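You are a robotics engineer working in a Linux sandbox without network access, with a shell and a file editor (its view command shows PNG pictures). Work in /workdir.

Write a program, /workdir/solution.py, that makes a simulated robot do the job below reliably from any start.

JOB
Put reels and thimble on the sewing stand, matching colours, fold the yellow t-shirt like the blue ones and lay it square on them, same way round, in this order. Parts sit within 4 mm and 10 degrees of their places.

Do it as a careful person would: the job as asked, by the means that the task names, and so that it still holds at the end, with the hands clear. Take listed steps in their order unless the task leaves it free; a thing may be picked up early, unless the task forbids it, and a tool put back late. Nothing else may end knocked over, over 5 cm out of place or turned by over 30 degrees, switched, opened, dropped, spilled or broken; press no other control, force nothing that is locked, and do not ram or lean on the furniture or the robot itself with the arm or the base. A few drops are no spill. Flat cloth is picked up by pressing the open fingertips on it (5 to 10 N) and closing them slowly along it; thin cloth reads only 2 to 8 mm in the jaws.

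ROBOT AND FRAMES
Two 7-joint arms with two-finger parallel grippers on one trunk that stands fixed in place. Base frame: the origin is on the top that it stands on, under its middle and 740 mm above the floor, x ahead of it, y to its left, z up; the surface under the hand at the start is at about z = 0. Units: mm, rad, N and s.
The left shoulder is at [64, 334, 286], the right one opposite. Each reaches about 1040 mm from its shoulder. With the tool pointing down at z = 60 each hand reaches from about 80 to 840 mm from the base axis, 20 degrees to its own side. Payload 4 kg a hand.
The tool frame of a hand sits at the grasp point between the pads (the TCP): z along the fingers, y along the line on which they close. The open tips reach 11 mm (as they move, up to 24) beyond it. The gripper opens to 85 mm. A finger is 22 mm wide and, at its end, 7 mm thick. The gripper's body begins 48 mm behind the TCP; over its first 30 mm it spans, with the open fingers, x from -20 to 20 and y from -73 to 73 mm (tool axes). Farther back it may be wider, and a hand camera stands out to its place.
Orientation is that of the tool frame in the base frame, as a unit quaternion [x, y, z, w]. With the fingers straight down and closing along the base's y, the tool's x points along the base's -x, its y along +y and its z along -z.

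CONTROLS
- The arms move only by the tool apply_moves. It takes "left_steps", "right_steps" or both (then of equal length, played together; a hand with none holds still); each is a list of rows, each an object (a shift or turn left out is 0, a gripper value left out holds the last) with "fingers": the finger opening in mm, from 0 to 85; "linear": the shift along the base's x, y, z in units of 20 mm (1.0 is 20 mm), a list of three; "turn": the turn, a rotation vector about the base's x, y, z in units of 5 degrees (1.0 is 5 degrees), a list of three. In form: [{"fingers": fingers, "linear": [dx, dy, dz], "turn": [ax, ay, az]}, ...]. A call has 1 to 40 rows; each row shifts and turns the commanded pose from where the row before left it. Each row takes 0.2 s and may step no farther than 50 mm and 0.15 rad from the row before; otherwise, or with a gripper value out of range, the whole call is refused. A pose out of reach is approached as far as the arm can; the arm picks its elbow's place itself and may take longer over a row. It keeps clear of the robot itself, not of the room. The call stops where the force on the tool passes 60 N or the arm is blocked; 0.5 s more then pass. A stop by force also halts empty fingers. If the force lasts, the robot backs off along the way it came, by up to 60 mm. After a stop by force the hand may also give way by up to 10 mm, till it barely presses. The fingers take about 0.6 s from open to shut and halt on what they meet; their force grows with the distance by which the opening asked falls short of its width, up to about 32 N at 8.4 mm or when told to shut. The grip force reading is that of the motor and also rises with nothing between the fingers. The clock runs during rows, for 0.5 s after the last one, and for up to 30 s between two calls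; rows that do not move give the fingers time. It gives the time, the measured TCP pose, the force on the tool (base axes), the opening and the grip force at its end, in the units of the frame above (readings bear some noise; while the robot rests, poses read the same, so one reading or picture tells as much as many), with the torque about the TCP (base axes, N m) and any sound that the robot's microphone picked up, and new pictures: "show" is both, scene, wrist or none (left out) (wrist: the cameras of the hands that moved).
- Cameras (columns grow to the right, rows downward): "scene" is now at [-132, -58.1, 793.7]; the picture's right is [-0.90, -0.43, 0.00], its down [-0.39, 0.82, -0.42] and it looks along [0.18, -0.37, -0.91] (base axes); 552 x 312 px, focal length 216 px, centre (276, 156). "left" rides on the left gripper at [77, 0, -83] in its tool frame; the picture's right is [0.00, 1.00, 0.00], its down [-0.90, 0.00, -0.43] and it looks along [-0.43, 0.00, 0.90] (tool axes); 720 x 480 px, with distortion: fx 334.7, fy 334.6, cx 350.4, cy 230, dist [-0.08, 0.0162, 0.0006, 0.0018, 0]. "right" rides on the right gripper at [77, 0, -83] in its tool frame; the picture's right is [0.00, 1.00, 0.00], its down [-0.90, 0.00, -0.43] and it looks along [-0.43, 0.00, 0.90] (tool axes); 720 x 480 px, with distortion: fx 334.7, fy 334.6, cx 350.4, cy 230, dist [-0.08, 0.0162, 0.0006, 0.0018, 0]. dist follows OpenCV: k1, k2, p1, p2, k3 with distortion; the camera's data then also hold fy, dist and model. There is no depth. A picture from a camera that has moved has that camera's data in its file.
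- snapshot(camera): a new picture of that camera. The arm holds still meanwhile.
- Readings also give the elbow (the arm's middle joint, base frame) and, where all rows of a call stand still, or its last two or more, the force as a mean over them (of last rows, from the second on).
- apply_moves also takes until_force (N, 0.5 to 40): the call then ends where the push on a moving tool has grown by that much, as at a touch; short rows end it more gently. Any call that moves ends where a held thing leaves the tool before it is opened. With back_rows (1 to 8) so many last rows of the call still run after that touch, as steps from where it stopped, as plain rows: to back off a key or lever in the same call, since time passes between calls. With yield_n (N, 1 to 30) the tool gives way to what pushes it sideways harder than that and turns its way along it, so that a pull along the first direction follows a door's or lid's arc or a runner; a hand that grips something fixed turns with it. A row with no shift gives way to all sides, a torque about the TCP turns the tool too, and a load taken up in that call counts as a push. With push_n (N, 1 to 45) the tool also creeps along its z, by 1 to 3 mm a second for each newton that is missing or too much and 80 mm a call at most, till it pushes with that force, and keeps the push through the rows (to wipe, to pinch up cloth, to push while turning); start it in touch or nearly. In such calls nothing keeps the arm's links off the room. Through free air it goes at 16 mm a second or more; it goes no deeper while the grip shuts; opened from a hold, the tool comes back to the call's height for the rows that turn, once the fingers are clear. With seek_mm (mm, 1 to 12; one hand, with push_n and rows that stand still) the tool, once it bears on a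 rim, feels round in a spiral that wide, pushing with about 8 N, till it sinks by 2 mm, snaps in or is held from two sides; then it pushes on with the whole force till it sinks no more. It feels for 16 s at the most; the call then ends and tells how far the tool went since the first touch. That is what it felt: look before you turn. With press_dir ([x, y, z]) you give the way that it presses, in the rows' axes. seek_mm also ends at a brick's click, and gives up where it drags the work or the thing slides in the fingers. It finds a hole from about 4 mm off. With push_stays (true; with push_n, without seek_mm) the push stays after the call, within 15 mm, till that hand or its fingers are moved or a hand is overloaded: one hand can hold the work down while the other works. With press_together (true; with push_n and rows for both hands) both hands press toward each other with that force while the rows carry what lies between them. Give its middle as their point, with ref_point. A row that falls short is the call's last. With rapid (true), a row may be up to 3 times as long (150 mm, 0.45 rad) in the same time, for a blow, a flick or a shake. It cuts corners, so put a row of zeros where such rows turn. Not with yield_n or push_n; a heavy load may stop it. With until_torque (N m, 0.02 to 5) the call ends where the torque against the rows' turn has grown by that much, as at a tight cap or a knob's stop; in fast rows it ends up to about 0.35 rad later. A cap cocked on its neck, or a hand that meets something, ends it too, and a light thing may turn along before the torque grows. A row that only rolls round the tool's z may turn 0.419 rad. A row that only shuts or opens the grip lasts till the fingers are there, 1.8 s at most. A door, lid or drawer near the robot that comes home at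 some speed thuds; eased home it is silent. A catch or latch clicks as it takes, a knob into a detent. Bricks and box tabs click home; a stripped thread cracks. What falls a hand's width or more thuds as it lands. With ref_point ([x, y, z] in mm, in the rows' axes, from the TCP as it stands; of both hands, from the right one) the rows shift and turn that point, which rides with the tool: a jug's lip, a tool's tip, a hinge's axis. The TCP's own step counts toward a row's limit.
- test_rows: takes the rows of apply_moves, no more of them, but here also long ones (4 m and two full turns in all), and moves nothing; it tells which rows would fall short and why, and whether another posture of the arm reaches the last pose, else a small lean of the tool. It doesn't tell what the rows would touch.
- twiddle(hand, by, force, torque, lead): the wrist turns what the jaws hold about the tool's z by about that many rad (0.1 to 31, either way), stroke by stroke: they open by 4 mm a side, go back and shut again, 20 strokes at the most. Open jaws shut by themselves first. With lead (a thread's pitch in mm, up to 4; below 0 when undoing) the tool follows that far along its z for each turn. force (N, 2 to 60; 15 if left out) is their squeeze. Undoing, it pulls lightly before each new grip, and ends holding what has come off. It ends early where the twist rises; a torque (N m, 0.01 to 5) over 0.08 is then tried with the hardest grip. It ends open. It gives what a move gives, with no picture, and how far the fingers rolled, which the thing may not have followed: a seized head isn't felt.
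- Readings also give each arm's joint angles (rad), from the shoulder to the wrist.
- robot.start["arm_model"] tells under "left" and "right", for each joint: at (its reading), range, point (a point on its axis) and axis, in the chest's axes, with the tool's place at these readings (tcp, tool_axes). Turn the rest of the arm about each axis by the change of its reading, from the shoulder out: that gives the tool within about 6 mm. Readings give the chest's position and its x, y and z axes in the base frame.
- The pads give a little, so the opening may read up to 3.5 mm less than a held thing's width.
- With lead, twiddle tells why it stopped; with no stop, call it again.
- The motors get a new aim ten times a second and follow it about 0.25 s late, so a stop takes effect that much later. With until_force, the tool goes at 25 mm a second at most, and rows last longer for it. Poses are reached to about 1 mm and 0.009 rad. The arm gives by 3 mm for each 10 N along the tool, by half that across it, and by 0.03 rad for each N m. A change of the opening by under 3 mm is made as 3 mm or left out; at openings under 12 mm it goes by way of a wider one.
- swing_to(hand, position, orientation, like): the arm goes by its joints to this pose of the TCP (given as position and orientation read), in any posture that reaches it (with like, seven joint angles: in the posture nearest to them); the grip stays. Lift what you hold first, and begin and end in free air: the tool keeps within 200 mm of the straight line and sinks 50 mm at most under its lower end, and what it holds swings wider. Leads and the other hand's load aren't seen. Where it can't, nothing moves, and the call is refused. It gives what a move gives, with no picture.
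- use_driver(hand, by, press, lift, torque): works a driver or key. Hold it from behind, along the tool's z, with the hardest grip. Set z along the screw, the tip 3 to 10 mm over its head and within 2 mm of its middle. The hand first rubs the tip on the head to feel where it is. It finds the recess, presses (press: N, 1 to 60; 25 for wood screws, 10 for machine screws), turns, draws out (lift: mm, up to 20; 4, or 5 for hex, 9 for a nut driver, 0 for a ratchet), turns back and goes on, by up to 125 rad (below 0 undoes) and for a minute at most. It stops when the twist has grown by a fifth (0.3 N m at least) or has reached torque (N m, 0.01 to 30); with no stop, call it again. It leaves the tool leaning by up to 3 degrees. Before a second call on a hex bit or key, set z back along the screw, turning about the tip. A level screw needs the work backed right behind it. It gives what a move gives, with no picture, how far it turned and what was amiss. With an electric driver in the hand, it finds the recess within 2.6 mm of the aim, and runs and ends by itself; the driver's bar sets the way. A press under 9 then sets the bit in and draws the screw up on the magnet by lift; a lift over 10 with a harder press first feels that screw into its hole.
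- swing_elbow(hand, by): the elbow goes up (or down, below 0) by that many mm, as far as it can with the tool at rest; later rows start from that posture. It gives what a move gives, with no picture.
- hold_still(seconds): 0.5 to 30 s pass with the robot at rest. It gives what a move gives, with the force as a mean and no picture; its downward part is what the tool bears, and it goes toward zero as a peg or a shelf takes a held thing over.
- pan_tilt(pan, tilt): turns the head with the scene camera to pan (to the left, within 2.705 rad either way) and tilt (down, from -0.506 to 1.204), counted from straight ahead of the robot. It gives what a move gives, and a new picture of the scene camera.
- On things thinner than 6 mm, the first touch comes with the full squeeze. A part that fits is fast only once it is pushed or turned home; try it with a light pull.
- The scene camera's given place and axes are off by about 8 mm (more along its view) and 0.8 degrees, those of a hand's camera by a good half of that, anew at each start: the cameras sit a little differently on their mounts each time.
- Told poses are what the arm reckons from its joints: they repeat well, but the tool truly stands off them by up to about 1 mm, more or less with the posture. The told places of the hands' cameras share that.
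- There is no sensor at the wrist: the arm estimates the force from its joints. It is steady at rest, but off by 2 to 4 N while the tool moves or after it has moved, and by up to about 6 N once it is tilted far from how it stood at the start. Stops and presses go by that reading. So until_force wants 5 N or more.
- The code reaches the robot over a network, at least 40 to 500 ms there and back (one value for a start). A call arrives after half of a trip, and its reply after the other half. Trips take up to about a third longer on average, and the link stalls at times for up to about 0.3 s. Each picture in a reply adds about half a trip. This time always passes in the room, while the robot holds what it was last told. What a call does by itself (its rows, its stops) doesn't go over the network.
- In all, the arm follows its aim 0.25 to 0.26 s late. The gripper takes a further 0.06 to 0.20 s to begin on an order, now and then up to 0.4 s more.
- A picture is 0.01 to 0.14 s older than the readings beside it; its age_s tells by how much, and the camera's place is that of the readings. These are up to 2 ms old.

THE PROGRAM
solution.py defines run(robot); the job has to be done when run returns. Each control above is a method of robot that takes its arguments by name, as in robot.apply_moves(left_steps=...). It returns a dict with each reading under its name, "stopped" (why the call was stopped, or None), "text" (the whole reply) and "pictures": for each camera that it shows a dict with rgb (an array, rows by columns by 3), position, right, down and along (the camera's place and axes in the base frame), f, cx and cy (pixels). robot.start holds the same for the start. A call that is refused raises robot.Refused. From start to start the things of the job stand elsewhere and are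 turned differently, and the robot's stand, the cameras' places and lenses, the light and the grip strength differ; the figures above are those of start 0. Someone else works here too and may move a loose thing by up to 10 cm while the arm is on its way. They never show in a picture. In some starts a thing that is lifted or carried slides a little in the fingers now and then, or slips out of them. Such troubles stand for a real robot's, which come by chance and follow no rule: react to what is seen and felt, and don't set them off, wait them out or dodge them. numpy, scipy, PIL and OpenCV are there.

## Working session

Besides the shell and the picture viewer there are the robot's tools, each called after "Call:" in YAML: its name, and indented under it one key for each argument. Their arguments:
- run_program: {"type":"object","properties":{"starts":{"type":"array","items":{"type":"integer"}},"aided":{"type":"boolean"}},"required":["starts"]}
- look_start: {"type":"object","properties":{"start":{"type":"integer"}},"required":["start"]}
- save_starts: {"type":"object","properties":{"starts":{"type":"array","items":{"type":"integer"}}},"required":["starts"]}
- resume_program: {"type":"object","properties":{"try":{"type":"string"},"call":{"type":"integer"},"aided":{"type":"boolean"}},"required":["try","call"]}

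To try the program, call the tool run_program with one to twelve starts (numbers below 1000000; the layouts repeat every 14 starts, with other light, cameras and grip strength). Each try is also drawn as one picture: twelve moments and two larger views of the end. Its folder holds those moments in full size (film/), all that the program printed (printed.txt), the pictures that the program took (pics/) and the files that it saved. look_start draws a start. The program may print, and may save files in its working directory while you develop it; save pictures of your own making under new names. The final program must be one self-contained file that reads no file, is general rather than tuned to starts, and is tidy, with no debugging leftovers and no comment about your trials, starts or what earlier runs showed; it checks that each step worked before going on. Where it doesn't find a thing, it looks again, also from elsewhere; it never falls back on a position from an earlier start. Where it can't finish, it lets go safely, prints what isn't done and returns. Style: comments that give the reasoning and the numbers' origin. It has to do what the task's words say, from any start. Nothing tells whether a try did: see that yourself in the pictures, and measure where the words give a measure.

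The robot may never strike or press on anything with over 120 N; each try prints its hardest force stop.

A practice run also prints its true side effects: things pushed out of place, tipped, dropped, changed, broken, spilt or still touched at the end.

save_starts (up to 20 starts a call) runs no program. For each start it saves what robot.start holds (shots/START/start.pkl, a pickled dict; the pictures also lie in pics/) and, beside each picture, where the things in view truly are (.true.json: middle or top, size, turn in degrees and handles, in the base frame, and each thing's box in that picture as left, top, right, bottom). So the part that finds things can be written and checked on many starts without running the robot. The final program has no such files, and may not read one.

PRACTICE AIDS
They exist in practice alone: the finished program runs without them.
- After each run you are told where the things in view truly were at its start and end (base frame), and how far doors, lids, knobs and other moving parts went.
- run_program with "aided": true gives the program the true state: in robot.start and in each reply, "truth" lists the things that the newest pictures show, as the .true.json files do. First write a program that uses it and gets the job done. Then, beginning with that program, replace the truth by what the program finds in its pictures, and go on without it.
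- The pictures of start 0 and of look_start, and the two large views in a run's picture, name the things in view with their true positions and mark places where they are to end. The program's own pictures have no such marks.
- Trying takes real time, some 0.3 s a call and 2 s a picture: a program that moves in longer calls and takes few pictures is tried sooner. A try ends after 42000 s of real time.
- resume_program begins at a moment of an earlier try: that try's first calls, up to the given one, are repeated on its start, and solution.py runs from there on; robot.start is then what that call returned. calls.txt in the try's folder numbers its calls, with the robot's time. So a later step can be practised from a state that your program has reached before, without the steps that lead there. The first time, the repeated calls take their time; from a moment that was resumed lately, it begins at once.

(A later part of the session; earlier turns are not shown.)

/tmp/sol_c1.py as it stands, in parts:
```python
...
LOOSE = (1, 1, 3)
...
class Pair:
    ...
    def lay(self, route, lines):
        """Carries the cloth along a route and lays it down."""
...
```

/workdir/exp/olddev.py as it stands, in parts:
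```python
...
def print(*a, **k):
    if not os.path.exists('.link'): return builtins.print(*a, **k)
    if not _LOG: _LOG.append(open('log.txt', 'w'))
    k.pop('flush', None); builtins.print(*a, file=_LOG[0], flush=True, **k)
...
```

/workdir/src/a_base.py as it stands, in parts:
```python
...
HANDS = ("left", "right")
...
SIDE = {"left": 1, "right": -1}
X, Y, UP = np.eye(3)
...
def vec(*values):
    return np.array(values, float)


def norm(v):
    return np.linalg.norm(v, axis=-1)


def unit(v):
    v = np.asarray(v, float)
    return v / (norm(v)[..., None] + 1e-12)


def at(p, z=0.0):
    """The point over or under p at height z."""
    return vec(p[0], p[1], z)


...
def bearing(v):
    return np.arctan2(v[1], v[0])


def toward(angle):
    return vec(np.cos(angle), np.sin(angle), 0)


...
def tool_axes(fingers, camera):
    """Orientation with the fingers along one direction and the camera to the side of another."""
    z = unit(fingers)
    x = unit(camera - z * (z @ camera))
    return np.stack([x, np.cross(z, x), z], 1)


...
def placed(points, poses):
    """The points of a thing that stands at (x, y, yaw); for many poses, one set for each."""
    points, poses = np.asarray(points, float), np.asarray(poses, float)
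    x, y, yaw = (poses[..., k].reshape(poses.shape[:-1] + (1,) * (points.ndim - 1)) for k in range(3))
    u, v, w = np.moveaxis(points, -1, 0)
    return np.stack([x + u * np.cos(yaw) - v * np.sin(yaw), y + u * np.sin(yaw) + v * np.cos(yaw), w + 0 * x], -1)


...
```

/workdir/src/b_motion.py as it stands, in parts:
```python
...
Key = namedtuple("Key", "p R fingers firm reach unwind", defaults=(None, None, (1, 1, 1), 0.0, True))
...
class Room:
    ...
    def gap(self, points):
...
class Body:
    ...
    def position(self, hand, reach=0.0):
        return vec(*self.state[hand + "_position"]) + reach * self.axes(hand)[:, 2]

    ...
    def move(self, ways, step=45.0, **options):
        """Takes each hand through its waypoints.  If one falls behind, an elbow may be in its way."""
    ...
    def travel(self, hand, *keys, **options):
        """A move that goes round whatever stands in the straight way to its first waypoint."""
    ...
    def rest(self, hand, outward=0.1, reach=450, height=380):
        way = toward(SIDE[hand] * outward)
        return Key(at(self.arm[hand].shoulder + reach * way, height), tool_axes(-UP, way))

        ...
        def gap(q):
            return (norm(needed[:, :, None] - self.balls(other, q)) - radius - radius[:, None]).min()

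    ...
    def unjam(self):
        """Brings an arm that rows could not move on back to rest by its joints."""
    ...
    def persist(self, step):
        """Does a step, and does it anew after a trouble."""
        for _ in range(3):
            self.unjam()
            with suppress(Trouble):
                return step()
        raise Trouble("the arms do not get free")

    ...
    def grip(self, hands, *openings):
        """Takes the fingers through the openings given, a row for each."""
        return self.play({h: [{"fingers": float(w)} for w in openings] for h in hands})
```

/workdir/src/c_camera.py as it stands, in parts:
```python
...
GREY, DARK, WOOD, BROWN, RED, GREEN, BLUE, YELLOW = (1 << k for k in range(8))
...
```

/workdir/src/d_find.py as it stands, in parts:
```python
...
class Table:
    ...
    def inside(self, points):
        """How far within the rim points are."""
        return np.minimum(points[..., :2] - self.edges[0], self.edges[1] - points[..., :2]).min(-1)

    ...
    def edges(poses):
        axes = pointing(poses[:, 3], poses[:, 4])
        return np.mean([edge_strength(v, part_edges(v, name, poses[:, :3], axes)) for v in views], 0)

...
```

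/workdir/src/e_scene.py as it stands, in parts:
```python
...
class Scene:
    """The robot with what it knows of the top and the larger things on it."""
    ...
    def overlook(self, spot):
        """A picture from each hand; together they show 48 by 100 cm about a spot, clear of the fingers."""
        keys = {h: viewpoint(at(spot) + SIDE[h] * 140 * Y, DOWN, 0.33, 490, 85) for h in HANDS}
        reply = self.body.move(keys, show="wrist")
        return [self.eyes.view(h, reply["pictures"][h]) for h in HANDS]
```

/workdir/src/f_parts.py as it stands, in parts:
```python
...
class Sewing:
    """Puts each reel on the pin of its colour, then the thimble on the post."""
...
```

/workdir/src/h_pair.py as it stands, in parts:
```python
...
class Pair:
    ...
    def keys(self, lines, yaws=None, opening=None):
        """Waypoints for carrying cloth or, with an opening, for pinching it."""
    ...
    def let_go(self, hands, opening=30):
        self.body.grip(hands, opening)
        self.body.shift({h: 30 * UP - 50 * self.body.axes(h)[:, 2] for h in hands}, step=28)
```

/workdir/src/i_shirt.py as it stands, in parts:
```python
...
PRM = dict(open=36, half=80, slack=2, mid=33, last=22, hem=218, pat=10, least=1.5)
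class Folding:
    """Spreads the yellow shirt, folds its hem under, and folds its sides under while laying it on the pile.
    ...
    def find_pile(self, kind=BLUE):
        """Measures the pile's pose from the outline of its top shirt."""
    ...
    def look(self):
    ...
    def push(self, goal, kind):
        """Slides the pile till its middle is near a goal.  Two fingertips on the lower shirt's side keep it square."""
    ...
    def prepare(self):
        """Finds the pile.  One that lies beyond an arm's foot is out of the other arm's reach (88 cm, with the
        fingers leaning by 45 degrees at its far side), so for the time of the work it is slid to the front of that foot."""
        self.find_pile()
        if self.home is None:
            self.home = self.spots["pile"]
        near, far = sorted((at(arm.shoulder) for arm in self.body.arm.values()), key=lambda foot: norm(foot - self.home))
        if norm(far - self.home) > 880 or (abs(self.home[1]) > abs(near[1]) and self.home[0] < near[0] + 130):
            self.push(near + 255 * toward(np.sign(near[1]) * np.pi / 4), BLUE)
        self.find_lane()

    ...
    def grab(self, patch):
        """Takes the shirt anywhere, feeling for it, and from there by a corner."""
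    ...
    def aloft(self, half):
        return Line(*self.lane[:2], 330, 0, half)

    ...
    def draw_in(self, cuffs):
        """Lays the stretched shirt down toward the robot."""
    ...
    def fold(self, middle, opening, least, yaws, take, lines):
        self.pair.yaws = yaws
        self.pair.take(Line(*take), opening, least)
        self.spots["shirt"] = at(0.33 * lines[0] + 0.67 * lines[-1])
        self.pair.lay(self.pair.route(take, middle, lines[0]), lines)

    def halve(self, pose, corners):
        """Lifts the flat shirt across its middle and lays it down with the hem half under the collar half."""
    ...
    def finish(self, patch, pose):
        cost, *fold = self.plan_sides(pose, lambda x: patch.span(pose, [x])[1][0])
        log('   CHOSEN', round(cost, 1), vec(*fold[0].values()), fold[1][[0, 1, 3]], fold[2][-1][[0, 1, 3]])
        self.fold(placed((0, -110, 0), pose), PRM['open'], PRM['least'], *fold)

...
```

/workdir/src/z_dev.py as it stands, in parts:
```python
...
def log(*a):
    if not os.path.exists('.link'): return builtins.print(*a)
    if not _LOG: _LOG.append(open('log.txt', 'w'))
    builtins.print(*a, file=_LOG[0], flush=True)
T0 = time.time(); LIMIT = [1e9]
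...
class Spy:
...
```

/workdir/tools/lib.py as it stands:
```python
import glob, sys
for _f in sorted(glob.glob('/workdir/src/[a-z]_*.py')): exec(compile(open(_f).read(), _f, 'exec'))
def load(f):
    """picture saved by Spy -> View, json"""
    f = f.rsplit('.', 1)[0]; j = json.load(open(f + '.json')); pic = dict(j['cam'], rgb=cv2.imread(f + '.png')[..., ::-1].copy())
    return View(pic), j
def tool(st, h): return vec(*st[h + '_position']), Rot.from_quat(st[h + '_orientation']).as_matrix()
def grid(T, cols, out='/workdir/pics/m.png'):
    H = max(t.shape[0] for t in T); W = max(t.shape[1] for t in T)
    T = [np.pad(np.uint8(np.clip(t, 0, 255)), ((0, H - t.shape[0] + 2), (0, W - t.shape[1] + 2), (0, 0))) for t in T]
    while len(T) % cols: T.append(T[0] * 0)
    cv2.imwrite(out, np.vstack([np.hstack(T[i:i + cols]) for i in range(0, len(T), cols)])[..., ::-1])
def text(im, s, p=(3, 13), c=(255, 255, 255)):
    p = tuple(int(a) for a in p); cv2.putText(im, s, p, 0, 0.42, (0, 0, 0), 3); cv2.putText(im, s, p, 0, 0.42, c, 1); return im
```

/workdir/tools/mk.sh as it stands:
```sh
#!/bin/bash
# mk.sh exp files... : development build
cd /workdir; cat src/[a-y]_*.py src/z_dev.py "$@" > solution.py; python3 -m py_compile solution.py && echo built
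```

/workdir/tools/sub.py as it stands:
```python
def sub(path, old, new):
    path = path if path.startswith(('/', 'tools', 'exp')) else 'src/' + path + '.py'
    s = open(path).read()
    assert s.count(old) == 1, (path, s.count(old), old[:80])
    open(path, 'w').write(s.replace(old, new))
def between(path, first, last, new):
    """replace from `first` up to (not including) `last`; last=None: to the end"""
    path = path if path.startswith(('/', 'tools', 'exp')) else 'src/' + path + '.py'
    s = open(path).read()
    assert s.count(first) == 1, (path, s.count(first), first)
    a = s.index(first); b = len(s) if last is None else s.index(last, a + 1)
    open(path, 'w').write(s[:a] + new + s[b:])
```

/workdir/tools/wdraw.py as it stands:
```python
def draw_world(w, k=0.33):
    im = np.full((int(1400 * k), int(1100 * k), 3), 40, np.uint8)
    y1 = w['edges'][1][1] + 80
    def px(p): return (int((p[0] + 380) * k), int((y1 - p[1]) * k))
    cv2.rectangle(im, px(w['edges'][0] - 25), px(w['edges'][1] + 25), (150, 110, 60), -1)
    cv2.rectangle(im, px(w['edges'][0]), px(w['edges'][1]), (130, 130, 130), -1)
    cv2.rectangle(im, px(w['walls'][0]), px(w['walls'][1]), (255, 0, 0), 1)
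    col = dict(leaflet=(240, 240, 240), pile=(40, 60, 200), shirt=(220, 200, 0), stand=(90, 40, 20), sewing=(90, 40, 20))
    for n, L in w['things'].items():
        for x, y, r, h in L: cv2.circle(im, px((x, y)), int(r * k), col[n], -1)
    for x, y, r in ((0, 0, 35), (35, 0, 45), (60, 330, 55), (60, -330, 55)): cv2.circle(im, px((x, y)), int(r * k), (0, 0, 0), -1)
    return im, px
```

```bash
cd /workdir && python3 - <<'EOF'
exec(open('tools/sub.py').read())
sub('i_shirt', "near + 255 * toward(np.sign(near[1]) * np.pi / 4)", "near + (190, 205 * np.sign(near[1]), 0)")
EOF
IN=finish python3 /tmp/dryg.py 10:0 > /tmp/g10.txt & IN=finish python3 /tmp/dryg.py 5:0 > /tmp/g5.txt; wait; sed -n '/, 130\]/,$p' /tmp/g10.txt | awk 'NR%3==0 || /LEG/ || /finish/'; tail -n1 /tmp/g5.txt
```

```text
  LEG [[196, 7, 130], [323, -74, 130]]
      27 15 11 [113,-1,370] [1.3,0.5,-0.1,2.2,0.8,0.4,-2.0] [379,-89,378] [0.6,0.6,0.0,2.0,-0.2,0.7,-0.7]
      27 15 11 [211,120,411] [1.0,0.3,0.1,2.4,-1.0,0.4,0.5] [345,-109,435] [0.7,0.4,0.0,2.1,-0.2,0.7,-1.0]
  LEG [[197, 7, 427], [324, -74, 427]]
      34 15 11 [259,183,422] [0.6,0.2,-0.0,2.4,-1.1,0.6,1.0] [331,-91,480] [0.7,0.3,-0.0,2.0,-0.1,0.8,-1.2]
      27 15 14 [331,183,468] [0.4,0.2,-0.1,2.2,-0.8,1.1,0.7] [358,-108,551] [0.6,0.2,0.0,1.8,-0.2,1.1,-1.2]
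      26 15 12 [299,35,611] [0.7,0.2,-0.3,1.7,-0.3,1.4,0.1] [426,-131,608] [0.5,0.3,-0.0,1.6,-0.3,1.5,-1.0]
      27 10 11 [210,-47,699] [1.2,0.2,-0.0,1.3,0.0,1.7,-0.4] [407,-110,691] [0.6,0.2,0.0,1.4,-0.2,1.7,-1.1]
  LEG [[270, 109, 420], [402, 35, 420]]
      27 15 12 [290,62,746] [0.0,0.2,-1.1,1.3,0.1,1.8,-0.6] [465,-73,727] [0.6,0.4,-0.0,1.0,-0.4,1.8,-1.2]
  LEG [[344, 212, 414], [480, 146, 414]]
      37 15 14 [356,149,738] [-0.4,0.2,-1.2,1.4,0.0,1.8,-0.4] [516,-55,708] [0.5,0.6,0.0,0.8,-0.5,1.8,-1.2]
      43 15 16 [449,238,722] [0.1,0.2,-0.2,1.3,-0.1,1.9,0.2] [626,-47,632] [0.5,0.9,0.3,0.4,-1.1,1.9,-1.2]
  LEG [[368, 314, 408], [507, 256, 408]]
      39 15 14 [461,313,714] [-0.1,0.2,-0.2,1.3,-0.2,1.9,0.3] [567,5,670] [0.6,0.8,-0.0,0.4,-0.6,1.7,-1.2]
      28 15 14 [456,422,703] [-0.2,0.2,0.0,1.3,-0.3,1.9,0.6] [469,102,693] [0.8,0.8,0.0,0.4,-0.2,1.5,-1.4]
  LEG [[132, 417, 402], [275, 367, 402]]
      39 15 14 [434,473,684] [-0.6,0.2,-0.3,1.4,-0.3,1.9,0.6] [447,114,693] [0.9,0.8,-0.0,0.4,-0.2,1.5,-1.4]
      61 15 14 [376,550,648] [-1.0,0.2,-0.5,1.5,-0.4,1.9,0.8] [414,134,694] [0.9,0.7,-0.0,0.5,-0.2,1.4,-1.4]
      89 15 14 [288,613,606] [-1.4,0.2,-0.6,1.7,-0.5,1.9,1.1] [382,153,695] [1.0,0.7,0.0,0.5,-0.2,1.4,-1.5]
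      122 15 14 [174,651,559] [-1.9,0.2,-0.8,1.9,-0.5,1.9,1.4] [348,172,695] [1.0,0.7,0.0,0.5,-0.1,1.4,-1.5]
      126 17 16 [49,655,507] [-2.3,0.3,-0.8,2.0,-0.5,1.9,1.7] [315,192,696] [1.1,0.7,0.0,0.5,-0.1,1.4,-1.5]
      128 17 16 [-64,626,447] [-2.5,0.4,-0.7,2.1,-0.5,1.9,2.1] [282,211,697] [1.2,0.8,0.0,0.5,-0.1,1.5,-1.5]
      128 17 16 [-147,584,406] [-2.8,0.5,-0.7,2.2,-0.5,1.9,2.4] [249,231,697] [1.2,0.8,0.0,0.4,-0.1,1.5,-1.6]
  LEG [[152, 473, 314], [295, 423, 314]]
      128 17 16 [-134,591,468] [-2.8,0.3,-0.7,2.1,-0.4,1.9,2.3] [251,239,683] [1.2,0.8,-0.0,0.4,-0.1,1.5,-1.6]
      126 17 16 [-57,645,525] [-2.4,0.2,-0.5,2.0,-0.4,1.9,2.2] [254,251,662] [1.2,0.8,-0.0,0.4,-0.0,1.4,-1.6]
      112 1 11 [49,693,545] [-1.7,0.2,-0.2,1.9,-0.3,1.9,1.9] [258,263,642] [1.2,0.9,-0.0,0.4,-0.0,1.4,-1.6]
      68 15 14 [166,689,564] [-1.4,0.2,-0.1,1.8,-0.1,1.9,1.6] [261,275,621] [1.2,0.9,0.0,0.4,-0.0,1.4,-1.6]
  LEG [[191, 585, 300], [334, 534, 300]]
      44 15 14 [229,682,594] [-1.1,0.2,-0.0,1.7,-0.0,1.7,1.5] [269,299,565] [1.2,1.0,-0.0,0.4,-0.0,1.1,-1.6]
  LEG [[214, 650, 229], [357, 600, 229]]
      43 15 14 [215,676,570] [-1.1,0.2,-0.0,1.8,-0.0,1.3,1.5] [279,335,446] [1.3,1.2,0.0,0.4,-0.0,0.6,-1.6]
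  LEG [[195, 596, 177], [338, 546, 177]]
      38 15 14 [211,659,537] [-1.1,0.2,-0.0,1.9,-0.0,1.1,1.5] [280,342,421] [1.3,1.2,-0.0,0.4,-0.0,0.7,-1.6]
  LEG [[175, 539, 120], [318, 489, 120]]
      32 15 14 [172,585,443] [-1.2,0.2,0.0,2.3,-0.1,0.8,1.6] [289,342,410] [1.2,1.2,0.0,0.4,-0.1,1.1,-1.6]
  LEG [[162, 502, 94], [305, 451, 94]]
      33 15 11 [150,564,414] [-1.2,0.3,0.0,2.4,-0.2,0.7,1.6] [296,341,401] [1.2,1.2,0.0,0.4,-0.1,1.2,-1.5]
  LEG [[154, 484, 64], [300, 432, 64]]
      28 15 11 [174,561,380] [-1.1,0.4,-0.0,2.4,-0.1,0.6,1.5] [292,346,379] [1.2,1.3,0.0,0.4,-0.1,1.2,-1.6]
  LEG [[266, 555, 233], [437, 359, 233]]
      91 15 14 [255,605,501] [-1.0,0.2,-0.1,2.0,-0.0,1.2,1.1] [337,299,500] [1.2,1.1,0.0,0.4,-0.0,1.3,-1.3]
  LEG [[226, 588, 266], [325, 326, 266]]
      134 0 11 [267,657,583] [-1.0,0.2,-0.0,1.7,-0.0,1.4,1.0] [306,276,588] [1.2,1.0,0.0,0.4,-0.0,1.6,-1.2]
  LEG [[300, 607, 300], [300, 307, 300]]
      112 1 11 [319,632,625] [-0.9,0.2,-0.0,1.6,0.0,1.4,0.9] [284,266,623] [1.2,0.9,0.0,0.4,0.0,1.7,-1.2]
  finish 188;  out 226; cpu 48
  finish 180;  out 193; cpu 37
```

```bash
cd /workdir && cat > exp/r1.py <<'EOF'

# rehearsal of the cloth moves without cloth
def run(robot):
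    LIMIT[0] = 1500; robot = Spy(robot); n = int(os.getcwd().split('start')[-1]); rng = np.random.default_rng(n); out = []
    globals()['PEEK'] = lambda t: None
    try:
        sc = Scene(robot); globals()['EYES'] = sc.eyes; b = sc.body
        sew = Sewing(sc, b.persist(sc.explore)); out.append(sew.run()); b.room.things["stand"] = [(*sew.stand.middle[:2], 72, 80)]
        F = Folding(sc); b.persist(F.prepare)
        def away(hand, length):
            spots = sc.table.spots(20); sh = at(b.arm[hand].shoulder)
            free = np.minimum(np.minimum(b.room.gap(spots), sc.table.inside(spots) + 30), 130)
            p = spots[np.argmax(free - np.maximum(np.abs(norm(spots - sh) - 450) - 130, 0) - np.maximum(spots[:, 0] + 60, 0) - np.maximum(-130 - spots[:, 0], 0) - 999 * (spots[:, 1] * SIDE[hand] < 330) * (sc.table.inside(sh + 350 * SIDE[hand] * Y) > 0))]
            b.move({hand: Key(at(b.position(hand), 380), None, None, LOOSE)})
            if p[1] * SIDE[hand] < 330: p = vec(sc.table.edges[1, 0] + 250, sh[1], 0)
            b.travel(hand, Key(at(p, 380), tool_axes(-UP, unit(p - sh)), None, LOOSE)); b.grip([hand], 85); b.travel(hand, b.rest(hand))
        F.trail = away; b.persist(lambda: F.grab(F.look())); out.append(round(time.time() - T0))
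        F.pair.holds = lambda h: True; PRM['least'] = -9; fold = F.fold; F.fold = lambda m, o, l, *a: fold(m, o, -9, *a)
        LAY = []; lay = F.pair.lay; F.pair.lay = lambda r, L: (LAY.append(L), lay(r, L))
        class P2:
            span = lambda s, pose, x: ([-7], [-208])
        for k in range(9):
            stage = 'd'
            try:
                b.unjam(); sc.overlook(F.lane); F.pair.yaws = dict.fromkeys(HANDS, 0.0)
                if k == 0:
                    b.move(F.pair.keys([F.aloft(235)])); F.draw_in(True); L0 = LAY[-1]
                L = L0; u = unit(at(L[-1] - L[0])); pose = vec(*(at(L[-1]) - (330 - 0.8 * (L[-2][2] - 25)) * u)[:2], bearing(u) - np.pi / 2) + rng.normal(size=3) * (12, 15, .08)
                stage = 'h'; log('   STAGE halve'); sc.overlook(placed((0, 180, 0), pose)); F.halve(pose, np.array([(-138, 0, 0), (138, 0, 0)], float))
                L = LAY[-1]; u = unit(at(L[0] - L[-1])); pose = vec(*(at(L[-1]) + 198 * u)[:2], bearing(u) - np.pi / 2) + rng.normal(size=3) * (5, 8, .04)
                stage = 'f'; log('   STAGE finish'); sc.overlook(F.spots['shirt']); F.find_pile(); F.finish(P2(), pose); out.append('ok')
            except Trouble as e:
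                log('   TROUBLE', e); out.append(f'{stage}#{SPY.n}!' + str(e)[:60])
                with suppress(Trouble): F.pair.let_go(HANDS)
            if time.time() - T0 > 1150: break
        b.persist(lambda: F.push(F.home, BLUE)); out.append(np.int_(F.spots['pile'] - F.home))
    except TimeUp: out.append('TimeUp')
    except Exception: out.append(traceback.format_exc()[-500:])
    print(round(SPY.t), round(time.time() - T0), *out)
EOF
tools/mk.sh exp/r1.py
```

```text
built
```

Call:
run_program:
  starts: [5,19,10,38,7,21,11,8,4,0,13,9]
  aided: true

```text
start 5: the program ran to its end; ended at 831 s after 246 calls; force stops 0; side effects: mended tee on the floor; picture: runs/024_start5/film.png
truly, at the start (base frame, mm): sewing stand middle [53.0, -158.0, 31.0], turned -50.0 degrees; green thread reel middle [209.0, -147.0, 19.0], turned -60.0 degrees; blue thread reel middle [330.0, -48.0, 19.0], turned 27.0 degrees; red thread reel middle [212.0, -241.0, 19.0], turned -175.0 degrees; white thread reel middle [293.0, -303.0, 19.0], turned 9.0 degrees; brass thimble middle [144.0, -7.0, 12.0], turned 124.0 degrees; yellow t-shirt middle [219.0, 161.0, 33.0], its own corners (two of the hem, then the upper outer ends) [[214.0, 95.0, 2.0], [233.0, 122.0, 1.0], [202.0, 234.0, 1.0], [245.0, 82.0, 1.0]], the middle of its top edge [183.0, 117.0, 30.0], 21% lying open
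truly, at the end (base frame, mm): sewing stand middle [53.0, -155.0, 31.0], turned -50.0 degrees; green thread reel middle [95.0, -159.0, 35.0], turned -59.0 degrees; blue thread reel middle [57.0, -113.0, 35.0], turned -24.0 degrees; red thread reel middle [9.0, -151.0, 35.0], turned -180.0 degrees; white thread reel middle [49.0, -198.0, 35.0], turned -128.0 degrees; brass thimble middle [52.0, -156.0, 56.0], turned 79.0 degrees; yellow t-shirt middle [630.0, -345.0, -720.0], its own corners (two of the hem, then the upper outer ends) [[550.0, -478.0, -738.0], [510.0, -379.0, -738.0], [662.0, -349.0, -739.0], [727.0, -425.0, -739.0]], the middle of its top edge [755.0, -343.0, -733.0], 29% lying open; folded blue t-shirt middle [209.0, 575.0, 31.0], turned 100.0 degrees; folded blue t-shirt middle [203.0, 570.0, 10.0], turned 98.0 degrees
831 1319 [] 565 ok ok ok ok [12 -7  0]

start 19: the program ran to its end; ended at 786 s after 233 calls; force stops 0; side effects: mended tee on the floor; picture: runs/024_start19/film.png
truly, at the start (base frame, mm): sewing stand middle [53.0, -158.0, 31.0], turned -50.0 degrees; green thread reel middle [209.0, -147.0, 19.0], turned -60.0 degrees; blue thread reel middle [330.0, -48.0, 19.0], turned 27.0 degrees; red thread reel middle [212.0, -241.0, 19.0], turned -175.0 degrees; white thread reel middle [293.0, -303.0, 19.0], turned 9.0 degrees; brass thimble middle [144.0, -7.0, 12.0], turned 124.0 degrees; yellow t-shirt middle [219.0, 161.0, 33.0], its own corners (two of the hem, then the upper outer ends) [[214.0, 95.0, 2.0], [233.0, 122.0, 1.0], [202.0, 234.0, 1.0], [245.0, 82.0, 1.0]], the middle of its top edge [183.0, 117.0, 30.0], 21% lying open
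truly, at the end (base frame, mm): sewing stand middle [53.0, -158.0, 31.0], turned -50.0 degrees; green thread reel middle [97.0, -162.0, 35.0], turned -59.0 degrees; blue thread reel middle [58.0, -116.0, 35.0], turned -23.0 degrees; red thread reel middle [10.0, -154.0, 35.0], turned -180.0 degrees; white thread reel middle [293.0, -301.0, 19.0], turned -2.0 degrees; brass thimble middle [144.0, -7.0, 12.0], turned 124.0 degrees; yellow t-shirt middle [528.0, -275.0, -720.0], its own corners (two of the hem, then the upper outer ends) [[582.0, -384.0, -736.0], [513.0, -266.0, -738.0], [421.0, -275.0, -739.0], [634.0, -374.0, -735.0]], the middle of its top edge [501.0, -305.0, -706.0], 22% lying open; folded blue t-shirt middle [210.0, 574.0, 31.0], turned 97.0 degrees; folded blue t-shirt middle [204.0, 570.0, 10.0], turned 96.0 degrees
786 1312 ['white', 'thimble'] 567 ok ok ok ok [ 9 -5  0]

start 10: the program ran to its end; ended at 825 s after 248 calls; force stops 0; side effects: mended tee on the floor; picture: runs/024_start10/film.png
truly, at the start (base frame, mm): sewing stand middle [0.0, -161.0, 31.0], turned -16.0 degrees; green thread reel middle [281.0, -194.0, 19.0], turned -172.0 degrees; blue thread reel middle [221.0, -69.0, 19.0], turned -158.0 degrees; red thread reel middle [326.0, -99.0, 19.0], turned 149.0 degrees; white thread reel middle [200.0, -220.0, 19.0], turned 93.0 degrees; yellow t-shirt middle [201.0, 144.0, 33.0], its own corners (two of the hem, then the upper outer ends) [[221.0, 81.0, 2.0], [228.0, 114.0, 1.0], [157.0, 205.0, 1.0], [254.0, 81.0, 1.0]], the middle of its top edge [184.0, 90.0, 30.0], 21% lying open
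truly, at the end (base frame, mm): sewing stand middle [-1.0, -160.0, 31.0], turned -16.0 degrees; green thread reel middle [36.0, -139.0, 35.0], turned 165.0 degrees; blue thread reel middle [-22.0, -122.0, 35.0], turned -180.0 degrees; red thread reel middle [-39.0, -182.0, 35.0], turned 102.0 degrees; white thread reel middle [20.0, -198.0, 35.0], turned 24.0 degrees; brass thimble middle [-1.0, -160.0, 56.0], turned -112.0 degrees; yellow t-shirt middle [606.0, -380.0, -720.0], its own corners (two of the hem, then the upper outer ends) [[600.0, -422.0, -733.0], [698.0, -335.0, -738.0], [550.0, -474.0, -720.0], [716.0, -438.0, -739.0]], the middle of its top edge [497.0, -356.0, -719.0], 25% lying open; folded blue t-shirt middle [82.0, 587.0, 31.0], turned 75.0 degrees; folded blue t-shirt middle [89.0, 589.0, 10.0], turned 76.0 degrees
825 1336 [] 533 ok ok ok ok [15 19  0]

start 38: the program ran to its end; ended at 891 s after 243 calls; force stops 0; side effects: mended tee on the floor; picture: runs/024_start38/film.png
truly, at the start (base frame, mm): sewing stand middle [0.0, -161.0, 31.0], turned -16.0 degrees; green thread reel middle [281.0, -194.0, 19.0], turned -172.0 degrees; blue thread reel middle [221.0, -69.0, 19.0], turned -158.0 degrees; red thread reel middle [326.0, -99.0, 19.0], turned 149.0 degrees; white thread reel middle [200.0, -220.0, 19.0], turned 93.0 degrees; brass thimble middle [241.0, -116.0, 12.0], turned -89.0 degrees; yellow t-shirt middle [201.0, 144.0, 33.0], its own corners (two of the hem, then the upper outer ends) [[221.0, 81.0, 2.0], [228.0, 114.0, 1.0], [157.0, 205.0, 1.0], [254.0, 81.0, 1.0]], the middle of its top edge [184.0, 90.0, 30.0], 21% lying open
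truly, at the end (base frame, mm): sewing stand middle [0.0, -162.0, 31.0], turned -17.0 degrees; green thread reel middle [39.0, -142.0, 35.0], turned 158.0 degrees; blue thread reel middle [-20.0, -124.0, 35.0], turned 180.0 degrees; red thread reel middle [-38.0, -183.0, 35.0], turned 125.0 degrees; white thread reel middle [20.0, -200.0, 35.0], turned 179.0 degrees; brass thimble middle [-1.0, -162.0, 56.0], turned -112.0 degrees; yellow t-shirt middle [607.0, -363.0, -718.0], its own corners (two of the hem, then the upper outer ends) [[595.0, -417.0, -735.0], [703.0, -304.0, -738.0], [550.0, -430.0, -739.0], [705.0, -458.0, -739.0]], the middle of its top edge [532.0, -327.0, -710.0], 23% lying open; folded blue t-shirt middle [80.0, 575.0, 31.0], turned 77.0 degrees; folded blue t-shirt middle [86.0, 581.0, 10.0], turned 76.0 degrees
890 1239 [] 774 f#208!the left elbow went up on the far side of its shoulder ok [9 9 0]

start 7: the program ran to its end; ended at 219 s after 95 calls; force stops 0; side effects: mended tee is still touched; picture: runs/024_start7/film.png
truly, at the start (base frame, mm): sewing stand middle [204.0, 707.0, 31.0], turned 178.0 degrees; green thread reel middle [201.0, 473.0, 19.0], turned -126.0 degrees; blue thread reel middle [68.0, 632.0, 19.0], turned -85.0 degrees; red thread reel middle [151.0, 578.0, 19.0], turned -63.0 degrees; white thread reel middle [90.0, 708.0, 19.0], turned -43.0 degrees; brass thimble middle [-30.0, 475.0, 12.0], turned 154.0 degrees; yellow t-shirt middle [145.0, 168.0, 33.0], its own corners (two of the hem, then the upper outer ends) [[158.0, 233.0, 2.0], [136.0, 208.0, 1.0], [154.0, 93.0, 1.0], [129.0, 249.0, 1.0]], the middle of its top edge [185.0, 207.0, 30.0], 21% lying open; folded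 blue t-shirt middle [242.0, -75.0, 31.0], turned -76.0 degrees; folded blue t-shirt middle [244.0, -77.0, 10.0], turned -79.0 degrees
truly, at the end (base frame, mm): sewing stand middle [205.0, 708.0, 31.0], turned 178.0 degrees; green thread reel middle [174.0, 679.0, 35.0], turned -103.0 degrees; blue thread reel middle [234.0, 677.0, 35.0], turned -84.0 degrees; white thread reel middle [175.0, 740.0, 35.0], turned -46.0 degrees; brass thimble middle [205.0, 709.0, 56.0], turned 63.0 degrees; yellow t-shirt middle [236.0, 166.0, 277.0], its own corners (two of the hem, then the upper outer ends) [[253.0, 162.0, 159.0], [263.0, 230.0, 291.0], [331.0, 181.0, 250.0], [175.0, 202.0, 125.0]], the middle of its top edge [252.0, 208.0, 346.0], 14% lying open; leaflet middle [467.0, 591.0, 133.0], turned -96.0 degrees; folded blue t-shirt middle [242.0, -75.0, 31.0], turned -76.0 degrees; folded blue t-shirt middle [244.0, -77.0, 10.0], turned -79.0 degrees
219 813 [] Traceback (most recent call last):
  File "solution.py", line 2152, in run
    F.trail = away; b.persist(lambda: F.grab(F.look())); out.append(round(time.time() - T0))
                    ~~~~~~~~~^^^^^^^^^^^^^^^^^^^^^^^^^^
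  File "solution.py", line 488, in persist
    raise Trouble("the arms do not get free")
<run_path>.Trouble: the arms do not get free

start 21: the program ran to its end; ended at 281 s after 106 calls; force stops 0; side effects: mended tee is still touched; picture: runs/024_start21/film.png
truly, at the start (base frame, mm): sewing stand middle [204.0, 707.0, 31.0], turned 178.0 degrees; green thread reel middle [201.0, 473.0, 19.0], turned -126.0 degrees; blue thread reel middle [68.0, 632.0, 19.0], turned -85.0 degrees; red thread reel middle [151.0, 578.0, 19.0], turned -63.0 degrees; white thread reel middle [90.0, 708.0, 19.0], turned -43.0 degrees; brass thimble middle [-30.0, 475.0, 12.0], turned 154.0 degrees; yellow t-shirt middle [145.0, 168.0, 33.0], its own corners (two of the hem, then the upper outer ends) [[158.0, 233.0, 2.0], [136.0, 208.0, 1.0], [154.0, 93.0, 1.0], [129.0, 249.0, 1.0]], the middle of its top edge [185.0, 207.0, 30.0], 21% lying open; folded blue t-shirt middle [242.0, -75.0, 31.0], turned -76.0 degrees; folded blue t-shirt middle [244.0, -77.0, 10.0], turned -79.0 degrees
truly, at the end (base frame, mm): sewing stand middle [204.0, 709.0, 31.0], turned 178.0 degrees; green thread reel middle [173.0, 680.0, 35.0], turned -104.0 degrees; blue thread reel middle [234.0, 678.0, 35.0], turned -84.0 degrees; white thread reel middle [175.0, 740.0, 35.0], turned -65.0 degrees; yellow t-shirt middle [220.0, 155.0, 235.0], its own corners (two of the hem, then the upper outer ends) [[200.0, 182.0, 47.0], [256.0, 154.0, 42.0], [258.0, 201.0, 256.0], [148.0, 178.0, 187.0]], the middle of its top edge [245.0, 192.0, 314.0], 12% lying open; leaflet middle [467.0, 591.0, 133.0], turned -96.0 degrees; folded blue t-shirt middle [242.0, -75.0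, 31.0], turned -76.0 degrees; folded blue t-shirt middle [244.0, -77.0, 10.0], turned -79.0 degrees
281 857 [] Traceback (most recent call last):
  File "solution.py", line 2152, in run
    F.trail = away; b.persist(lambda: F.grab(F.look())); out.append(round(time.time() - T0))
                    ~~~~~~~~~^^^^^^^^^^^^^^^^^^^^^^^^^^
  File "solution.py", line 488, in persist
    raise Trouble("the arms do not get free")
<run_path>.Trouble: the arms do not get free

start 11: the program ran to its end; ended at 816 s after 248 calls; force stops 0; side effects: mended tee on the floor; picture: runs/024_start11/film.png
truly, at the start (base frame, mm): sewing stand middle [48.0, -580.0, 31.0], turned 123.0 degrees; green thread reel middle [203.0, -631.0, 19.0], turned 12.0 degrees; blue thread reel middle [342.0, -648.0, 19.0], turned -122.0 degrees; red thread reel middle [292.0, -544.0, 19.0], turned 81.0 degrees; white thread reel middle [325.0, -398.0, 19.0], turned 80.0 degrees; brass thimble middle [268.0, -712.0, 12.0], turned -122.0 degrees; yellow t-shirt middle [142.0, -153.0, 33.0], its own corners (two of the hem, then the upper outer ends) [[130.0, -218.0, 2.0], [151.0, -193.0, 1.0], [133.0, -79.0, 1.0], [158.0, -234.0, 1.0]], the middle of its top edge [102.0, -192.0, 31.0], 20% lying open; leaflet middle [-221.0, -606.0, 133.0], turned 89.0 degrees; folded blue t-shirt middle [200.0, 92.0, 31.0], turned 95.0 degrees
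truly, at the end (base frame, mm): sewing stand middle [48.0, -579.0, 31.0], turned 123.0 degrees; green thread reel middle [7.0, -570.0, 35.0], turned -33.0 degrees; blue thread reel middle [40.0, -620.0, 35.0], turned -165.0 degrees; red thread reel middle [91.0, -587.0, 35.0], turned 36.0 degrees; white thread reel middle [57.0, -536.0, 35.0], turned 24.0 degrees; brass thimble middle [48.0, -579.0, 56.0], turned -148.0 degrees; yellow t-shirt middle [638.0, 356.0, -723.0], its own corners (two of the hem, then the upper outer ends) [[480.0, 340.0, -735.0], [671.0, 242.0, -731.0], [664.0, 369.0, -739.0], [576.0, 233.0, -739.0]], the middle of its top edge [612.0, 459.0, -732.0], 30% lying open; folded blue t-shirt middle [201.0, 92.0, 31.0], turned 94.0 degrees; folded blue t-shirt middle [198.0, 98.0, 10.0], turned 92.0 degrees
816 1226 [] 486 ok ok ok ok ok [1 0 0]

start 8: the program ran to its end; ended at 681 s after 214 calls; force stops 0; side effects: mended tee on the floor; picture: runs/024_start8/film.png
truly, at the start (base frame, mm): sewing stand middle [43.0, -689.0, 31.0], turned 105.0 degrees; green thread reel middle [279.0, -743.0, 19.0], turned -140.0 degrees; blue thread reel middle [247.0, -568.0, 19.0], turned 169.0 degrees; red thread reel middle [344.0, -604.0, 19.0], turned 172.0 degrees; white thread reel middle [298.0, -667.0, 19.0], turned -40.0 degrees; brass thimble middle [391.0, -542.0, 12.0], turned -123.0 degrees; yellow t-shirt middle [231.0, -303.0, 33.0], its own corners (two of the hem, then the upper outer ends) [[247.0, -367.0, 2.0], [256.0, -335.0, 1.0], [191.0, -240.0, 1.0], [280.0, -370.0, 1.0]], the middle of its top edge [211.0, -356.0, 30.0], 21% lying open; folded blue t-shirt middle [221.0, 66.0, 31.0], turned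 76.0 degrees; folded blue t-shirt middle [225.0, 75.0, 10.0], turned 73.0 degrees
truly, at the end (base frame, mm): sewing stand middle [44.0, -691.0, 31.0], turned 103.0 degrees; green thread reel middle [7.0, -668.0, 35.0], turned -156.0 degrees; blue thread reel middle [21.0, -726.0, 35.0], turned 111.0 degrees; red thread reel middle [80.0, -714.0, 35.0], turned 112.0 degrees; white thread reel middle [67.0, -655.0, 35.0], turned -85.0 degrees; brass thimble middle [44.0, -692.0, 56.0], turned 166.0 degrees; yellow t-shirt middle [687.0, 356.0, -721.0], its own corners (two of the hem, then the upper outer ends) [[873.0, 252.0, -734.0], [754.0, 292.0, -739.0], [622.0, 428.0, -739.0], [634.0, 331.0, -674.0]], the middle of its top edge [633.0, 277.0, -727.0], 30% lying open; folded blue t-shirt middle [221.0, 66.0, 31.0], turned 76.0 degrees; folded blue t-shirt middle [225.0, 75.0, 10.0], turned 73.0 degrees
681 1173 [] 482 ok ok ok ok ok [0 0 0]

start 4: the program ran to its end; ended at 622 s after 204 calls; force stops 0; side effects: mended tee on the floor; picture: runs/024_start4/film.png
truly, at the start (base frame, mm): sewing stand middle [262.0, -586.0, 31.0], turned 39.0 degrees; green thread reel middle [428.0, -780.0, 19.0], turned -75.0 degrees; blue thread reel middle [462.0, -573.0, 19.0], turned -153.0 degrees; red thread reel middle [416.0, -446.0, 19.0], turned -2.0 degrees; white thread reel middle [402.0, -691.0, 19.0], turned 153.0 degrees; brass thimble middle [469.0, -623.0, 12.0], turned -167.0 degrees; yellow t-shirt middle [242.0, -334.0, 33.0], its own corners (two of the hem, then the upper outer ends) [[264.0, -397.0, 2.0], [270.0, -364.0, 1.0], [197.0, -275.0, 1.0], [297.0, -397.0, 1.0]], the middle of its top edge [227.0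, -388.0, 30.0], 21% lying open; folded blue t-shirt middle [256.0, -22.0, 31.0], turned 75.0 degrees; folded blue t-shirt middle [260.0, -13.0, 10.0], turned 73.0 degrees
truly, at the end (base frame, mm): folded blue t-shirt middle [243.0, -41.0, 31.0], turned 79.0 degrees; folded blue t-shirt middle [262.0, -13.0, 10.0], turned 73.0 degrees
622 1231 [] 633 f#130!the pile's outline is not clear f#147!the pile's outline is not clear f#165!the pile's outline is not clear f#183!the pile's outline is not clear f#202!the pile's outline is not clear Traceback (most recent call last):
  File "solution.py", line 2171, in run
    b.persist(lambda: F.push(F.home, BLUE)); out.append(np.int_(F.spots['pile'] - F.home))
                                                                ~~~~~~~^^^^^^^^
KeyError: 'pile'

start 0: the program ran to its end; ended at 709 s after 215 calls; force stops 0; side effects: mended tee on the floor; picture: runs/024_start0/film.png
truly, at the start (base frame, mm): sewing stand middle [76.0, -673.0, 31.0], turned 161.0 degrees; green thread reel middle [327.0, -705.0, 19.0], turned -4.0 degrees; blue thread reel middle [381.0, -575.0, 19.0], turned -59.0 degrees; red thread reel middle [173.0, -440.0, 19.0], turned -121.0 degrees; white thread reel middle [402.0, -435.0, 19.0], turned -100.0 degrees; brass thimble middle [328.0, -450.0, 12.0], turned 49.0 degrees; yellow t-shirt middle [204.0, -246.0, 33.0], its own corners (two of the hem, then the upper outer ends) [[182.0, -308.0, 2.0], [208.0, -286.0, 1.0], [206.0, -171.0, 1.0], [208.0, -329.0, 1.0]], the middle of its top edge [159.0, -279.0, 30.0], 21% lying open; leaflet middle [-140.0, -614.0, 133.0], turned 87.0 degrees; folded blue t-shirt middle [307.0, 64.0, 31.0], turned 69.0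 degrees; folded blue t-shirt middle [312.0, 67.0, 10.0], turned 66.0 degrees
truly, at the end (base frame, mm): sewing stand middle [76.0, -673.0, 31.0], turned 161.0 degrees; green thread reel middle [38.0, -690.0, 35.0], turned -57.0 degrees; blue thread reel middle [95.0, -711.0, 35.0], turned -113.0 degrees; red thread reel middle [116.0, -655.0, 35.0], turned -113.0 degrees; white thread reel middle [57.0, -635.0, 35.0], turned -156.0 degrees; brass thimble middle [76.0, -674.0, 56.0], turned -23.0 degrees; yellow t-shirt middle [721.0, 311.0, -717.0], its own corners (two of the hem, then the upper outer ends) [[639.0, 307.0, -706.0], [813.0, 288.0, -712.0], [848.0, 269.0, -739.0], [598.0, 276.0, -739.0]], the middle of its top edge [656.0, 368.0, -737.0], 24% lying open; folded blue t-shirt middle [307.0, 64.0, 31.0], turned 69.0 degrees; folded blue t-shirt middle [312.0, 67.0, 10.0], turned 66.0 degrees
709 1264 [] 564 ok ok ok ok ok [0 1 0]

start 13: the program ran to its end; ended at 668 s after 195 calls; force stops 0; side effects: mended tee on the floor; picture: runs/024_start13/film.png
truly, at the start (base frame, mm): sewing stand middle [124.0, -625.0, 31.0], turned 120.0 degrees; green thread reel middle [440.0, -459.0, 19.0], turned -105.0 degrees; blue thread reel middle [497.0, -673.0, 19.0], turned -74.0 degrees; red thread reel middle [270.0, -578.0, 19.0], turned -141.0 degrees; white thread reel middle [355.0, -400.0, 19.0], turned 82.0 degrees; brass thimble middle [453.0, -632.0, 12.0], turned -95.0 degrees; yellow t-shirt middle [230.0, -243.0, 33.0], its own corners (two of the hem, then the upper outer ends) [[204.0, -304.0, 2.0], [231.0, -284.0, 1.0], [237.0, -169.0, 1.0], [229.0, -326.0, 1.0]], the middle of its top edge [182.0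, -273.0, 31.0], 21% lying open; folded blue t-shirt middle [316.0, -3.0, 31.0], turned 76.0 degrees; folded blue t-shirt middle [320.0, 6.0, 10.0], turned 73.0 degrees
truly, at the end (base frame, mm): sewing stand middle [126.0, -626.0, 31.0], turned 115.0 degrees; green thread reel middle [86.0, -612.0, 35.0], turned -131.0 degrees; blue thread reel middle [111.0, -667.0, 35.0], turned -117.0 degrees; red thread reel middle [168.0, -641.0, 35.0], turned 174.0 degrees; white thread reel middle [141.0, -586.0, 35.0], turned 43.0 degrees; brass thimble middle [127.0, -627.0, 56.0], turned -134.0 degrees; yellow t-shirt middle [736.0, 311.0, -721.0], its own corners (two of the hem, then the upper outer ends) [[579.0, 313.0, -738.0], [679.0, 213.0, -735.0], [741.0, 278.0, -739.0], [658.0, 290.0, -738.0]], the middle of its top edge [798.0, 374.0, -739.0], 27% lying open; folded blue t-shirt middle [316.0, -3.0, 31.0], turned 76.0 degrees; folded blue t-shirt middle [320.0, 6.0, 10.0], turned 73.0 degrees
668 1168 [] 588 ok ok ok ok [0 0 0]

start 9: the program ran to its end; ended at 695 s after 203 calls; force stops 0; side effects: mended tee on the floor; picture: runs/024_start9/film.png
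truly, at the start (base frame, mm): sewing stand middle [121.0, -562.0, 31.0], turned 94.0 degrees; green thread reel middle [297.0, -531.0, 19.0], turned 175.0 degrees; blue thread reel middle [355.0, -482.0, 19.0], turned 116.0 degrees; red thread reel middle [406.0, -682.0, 19.0], turned 169.0 degrees; white thread reel middle [397.0, -800.0, 19.0], turned 21.0 degrees; brass thimble middle [485.0, -548.0, 12.0], turned -42.0 degrees; yellow t-shirt middle [354.0, -326.0, 33.0], its own corners (two of the hem, then the upper outer ends) [[364.0, -392.0, 2.0], [376.0, -361.0, 1.0], [321.0, -260.0, 1.0], [397.0, -398.0, 1.0]], the middle of its top edge [329.0, -377.0, 31.0], 21% lying open; leaflet middle [-82.0, -668.0, 133.0], turned 90.0 degrees; folded blue t-shirt middle [330.0, -2.0, 31.0], turned 69.0 degrees; folded blue t-shirt middle [336.0, 1.0, 10.0], turned 66.0 degrees
truly, at the end (base frame, mm): sewing stand middle [121.0, -561.0, 31.0], turned 100.0 degrees; green thread reel middle [86.0, -537.0, 35.0], turned 135.0 degrees; blue thread reel middle [95.0, -596.0, 35.0], turned 68.0 degrees; red thread reel middle [157.0, -587.0, 35.0], turned 151.0 degrees; white thread reel middle [146.0, -526.0, 35.0], turned -46.0 degrees; brass thimble middle [121.0, -562.0, 56.0], turned -90.0 degrees; folded blue t-shirt middle [330.0, -2.0, 31.0], turned 69.0 degrees; folded blue t-shirt middle [336.0, 1.0, 10.0], turned 66.0 degrees
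695 1193 [] 645 ok ok ok ok [2 4 0]
```

```bash
cd /workdir && ls && wc -l src/*.py && cat exp/c4.py && cat tools/mk.sh
```

```text
__pycache__
exp
old
pics
runs
shots
solution.py
src
start0
tools
   108 src/a_base.py
   391 src/b_motion.py
   233 src/c_camera.py
   288 src/d_find.py
   112 src/e_scene.py
   271 src/f_parts.py
   157 src/g_outline.py
   171 src/h_pair.py
   331 src/i_shirt.py
    20 src/y_run.py
    53 src/z_dev.py
  2135 total

_run = run
def run(robot):
    LIMIT[0] = SECONDS
    n = int(os.getcwd().split('start')[-1]); k = STARTS.index(n); last = ['heap']; cycle = [0]; variant(k, 0); out = []
    def wrap_(cls, name):
        def deco(g): f = getattr(cls, name); setattr(cls, name, lambda *a, **kw: g(f, *a, **kw))
        return deco
    @wrap_(Eyes, '__init__')
    def _(f, s, *a): globals()['EYES'] = s; f(s, *a)
    @wrap_(Sewing, 'run')
    def _(f, s, **kw): r = f(s, **kw); out.append(r); return r
    for name in [n for n in ('grab', 'spread', 'flatten', 'halve', 'finish', 'push') if hasattr(Folding, n)]:
        @wrap_(Folding, name)
        def _(f, *a, name=name, **kw):
            log('   STAGE', name, round(time.time() - T0), PRM if name in ('halve', 'finish') else ''); last[0] = name; out.append(name[:2] + str(round((time.time() - T0) / 60)))
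            try: return f(*a, **kw)
            except Trouble as e: last[0] = 'after'; out.append('!' + str(e)[:40]); raise
    @wrap_(Folding, 'look')
    def _(f, s):
        SPY.tag = last[0]; SPY.extra['brink'] = s.brink
        try: return f(s)
        finally: SPY.tag = ''; SPY.shirt()
    @wrap_(Folding, 'neat')
    def _(f, s):
        SPY.tag = 'end'; r = f(s); SPY.shirt(); SPY.tag = 'aside'; out.append('NEAT' if r else 'untidy')
        with suppress(Trouble):
            for a in ASIDES: s.scene.look_at(placed((0, -95, 55), s.pile), 0.8, 300, [a])
        SPY.tag = ''; cycle[0] += 1; variant(k, cycle[0]); return r and (not AGAIN or time.time() - T0 > SECONDS - 1500)
    try: _run(Spy(robot))
    except TimeUp: out.append('TimeUp')
    except Exception: out.append(traceback.format_exc()[-500:])
    finally: print(k, round(SPY.t), round(time.time() - T0), *out)
def variant(k, c):
    pass
SECONDS, AGAIN, ASIDES = 4800, True, (-1.0, 1.2)
STARTS = [14, 29, 44, 17, 18, 19, 174, 21, 50, 37, 38, 25]
#!/bin/bash
# mk.sh exp files... : development build
cd /workdir; cat src/[a-y]_*.py src/z_dev.py "$@" > solution.py; python3 -m py_compile solution.py && echo built
```

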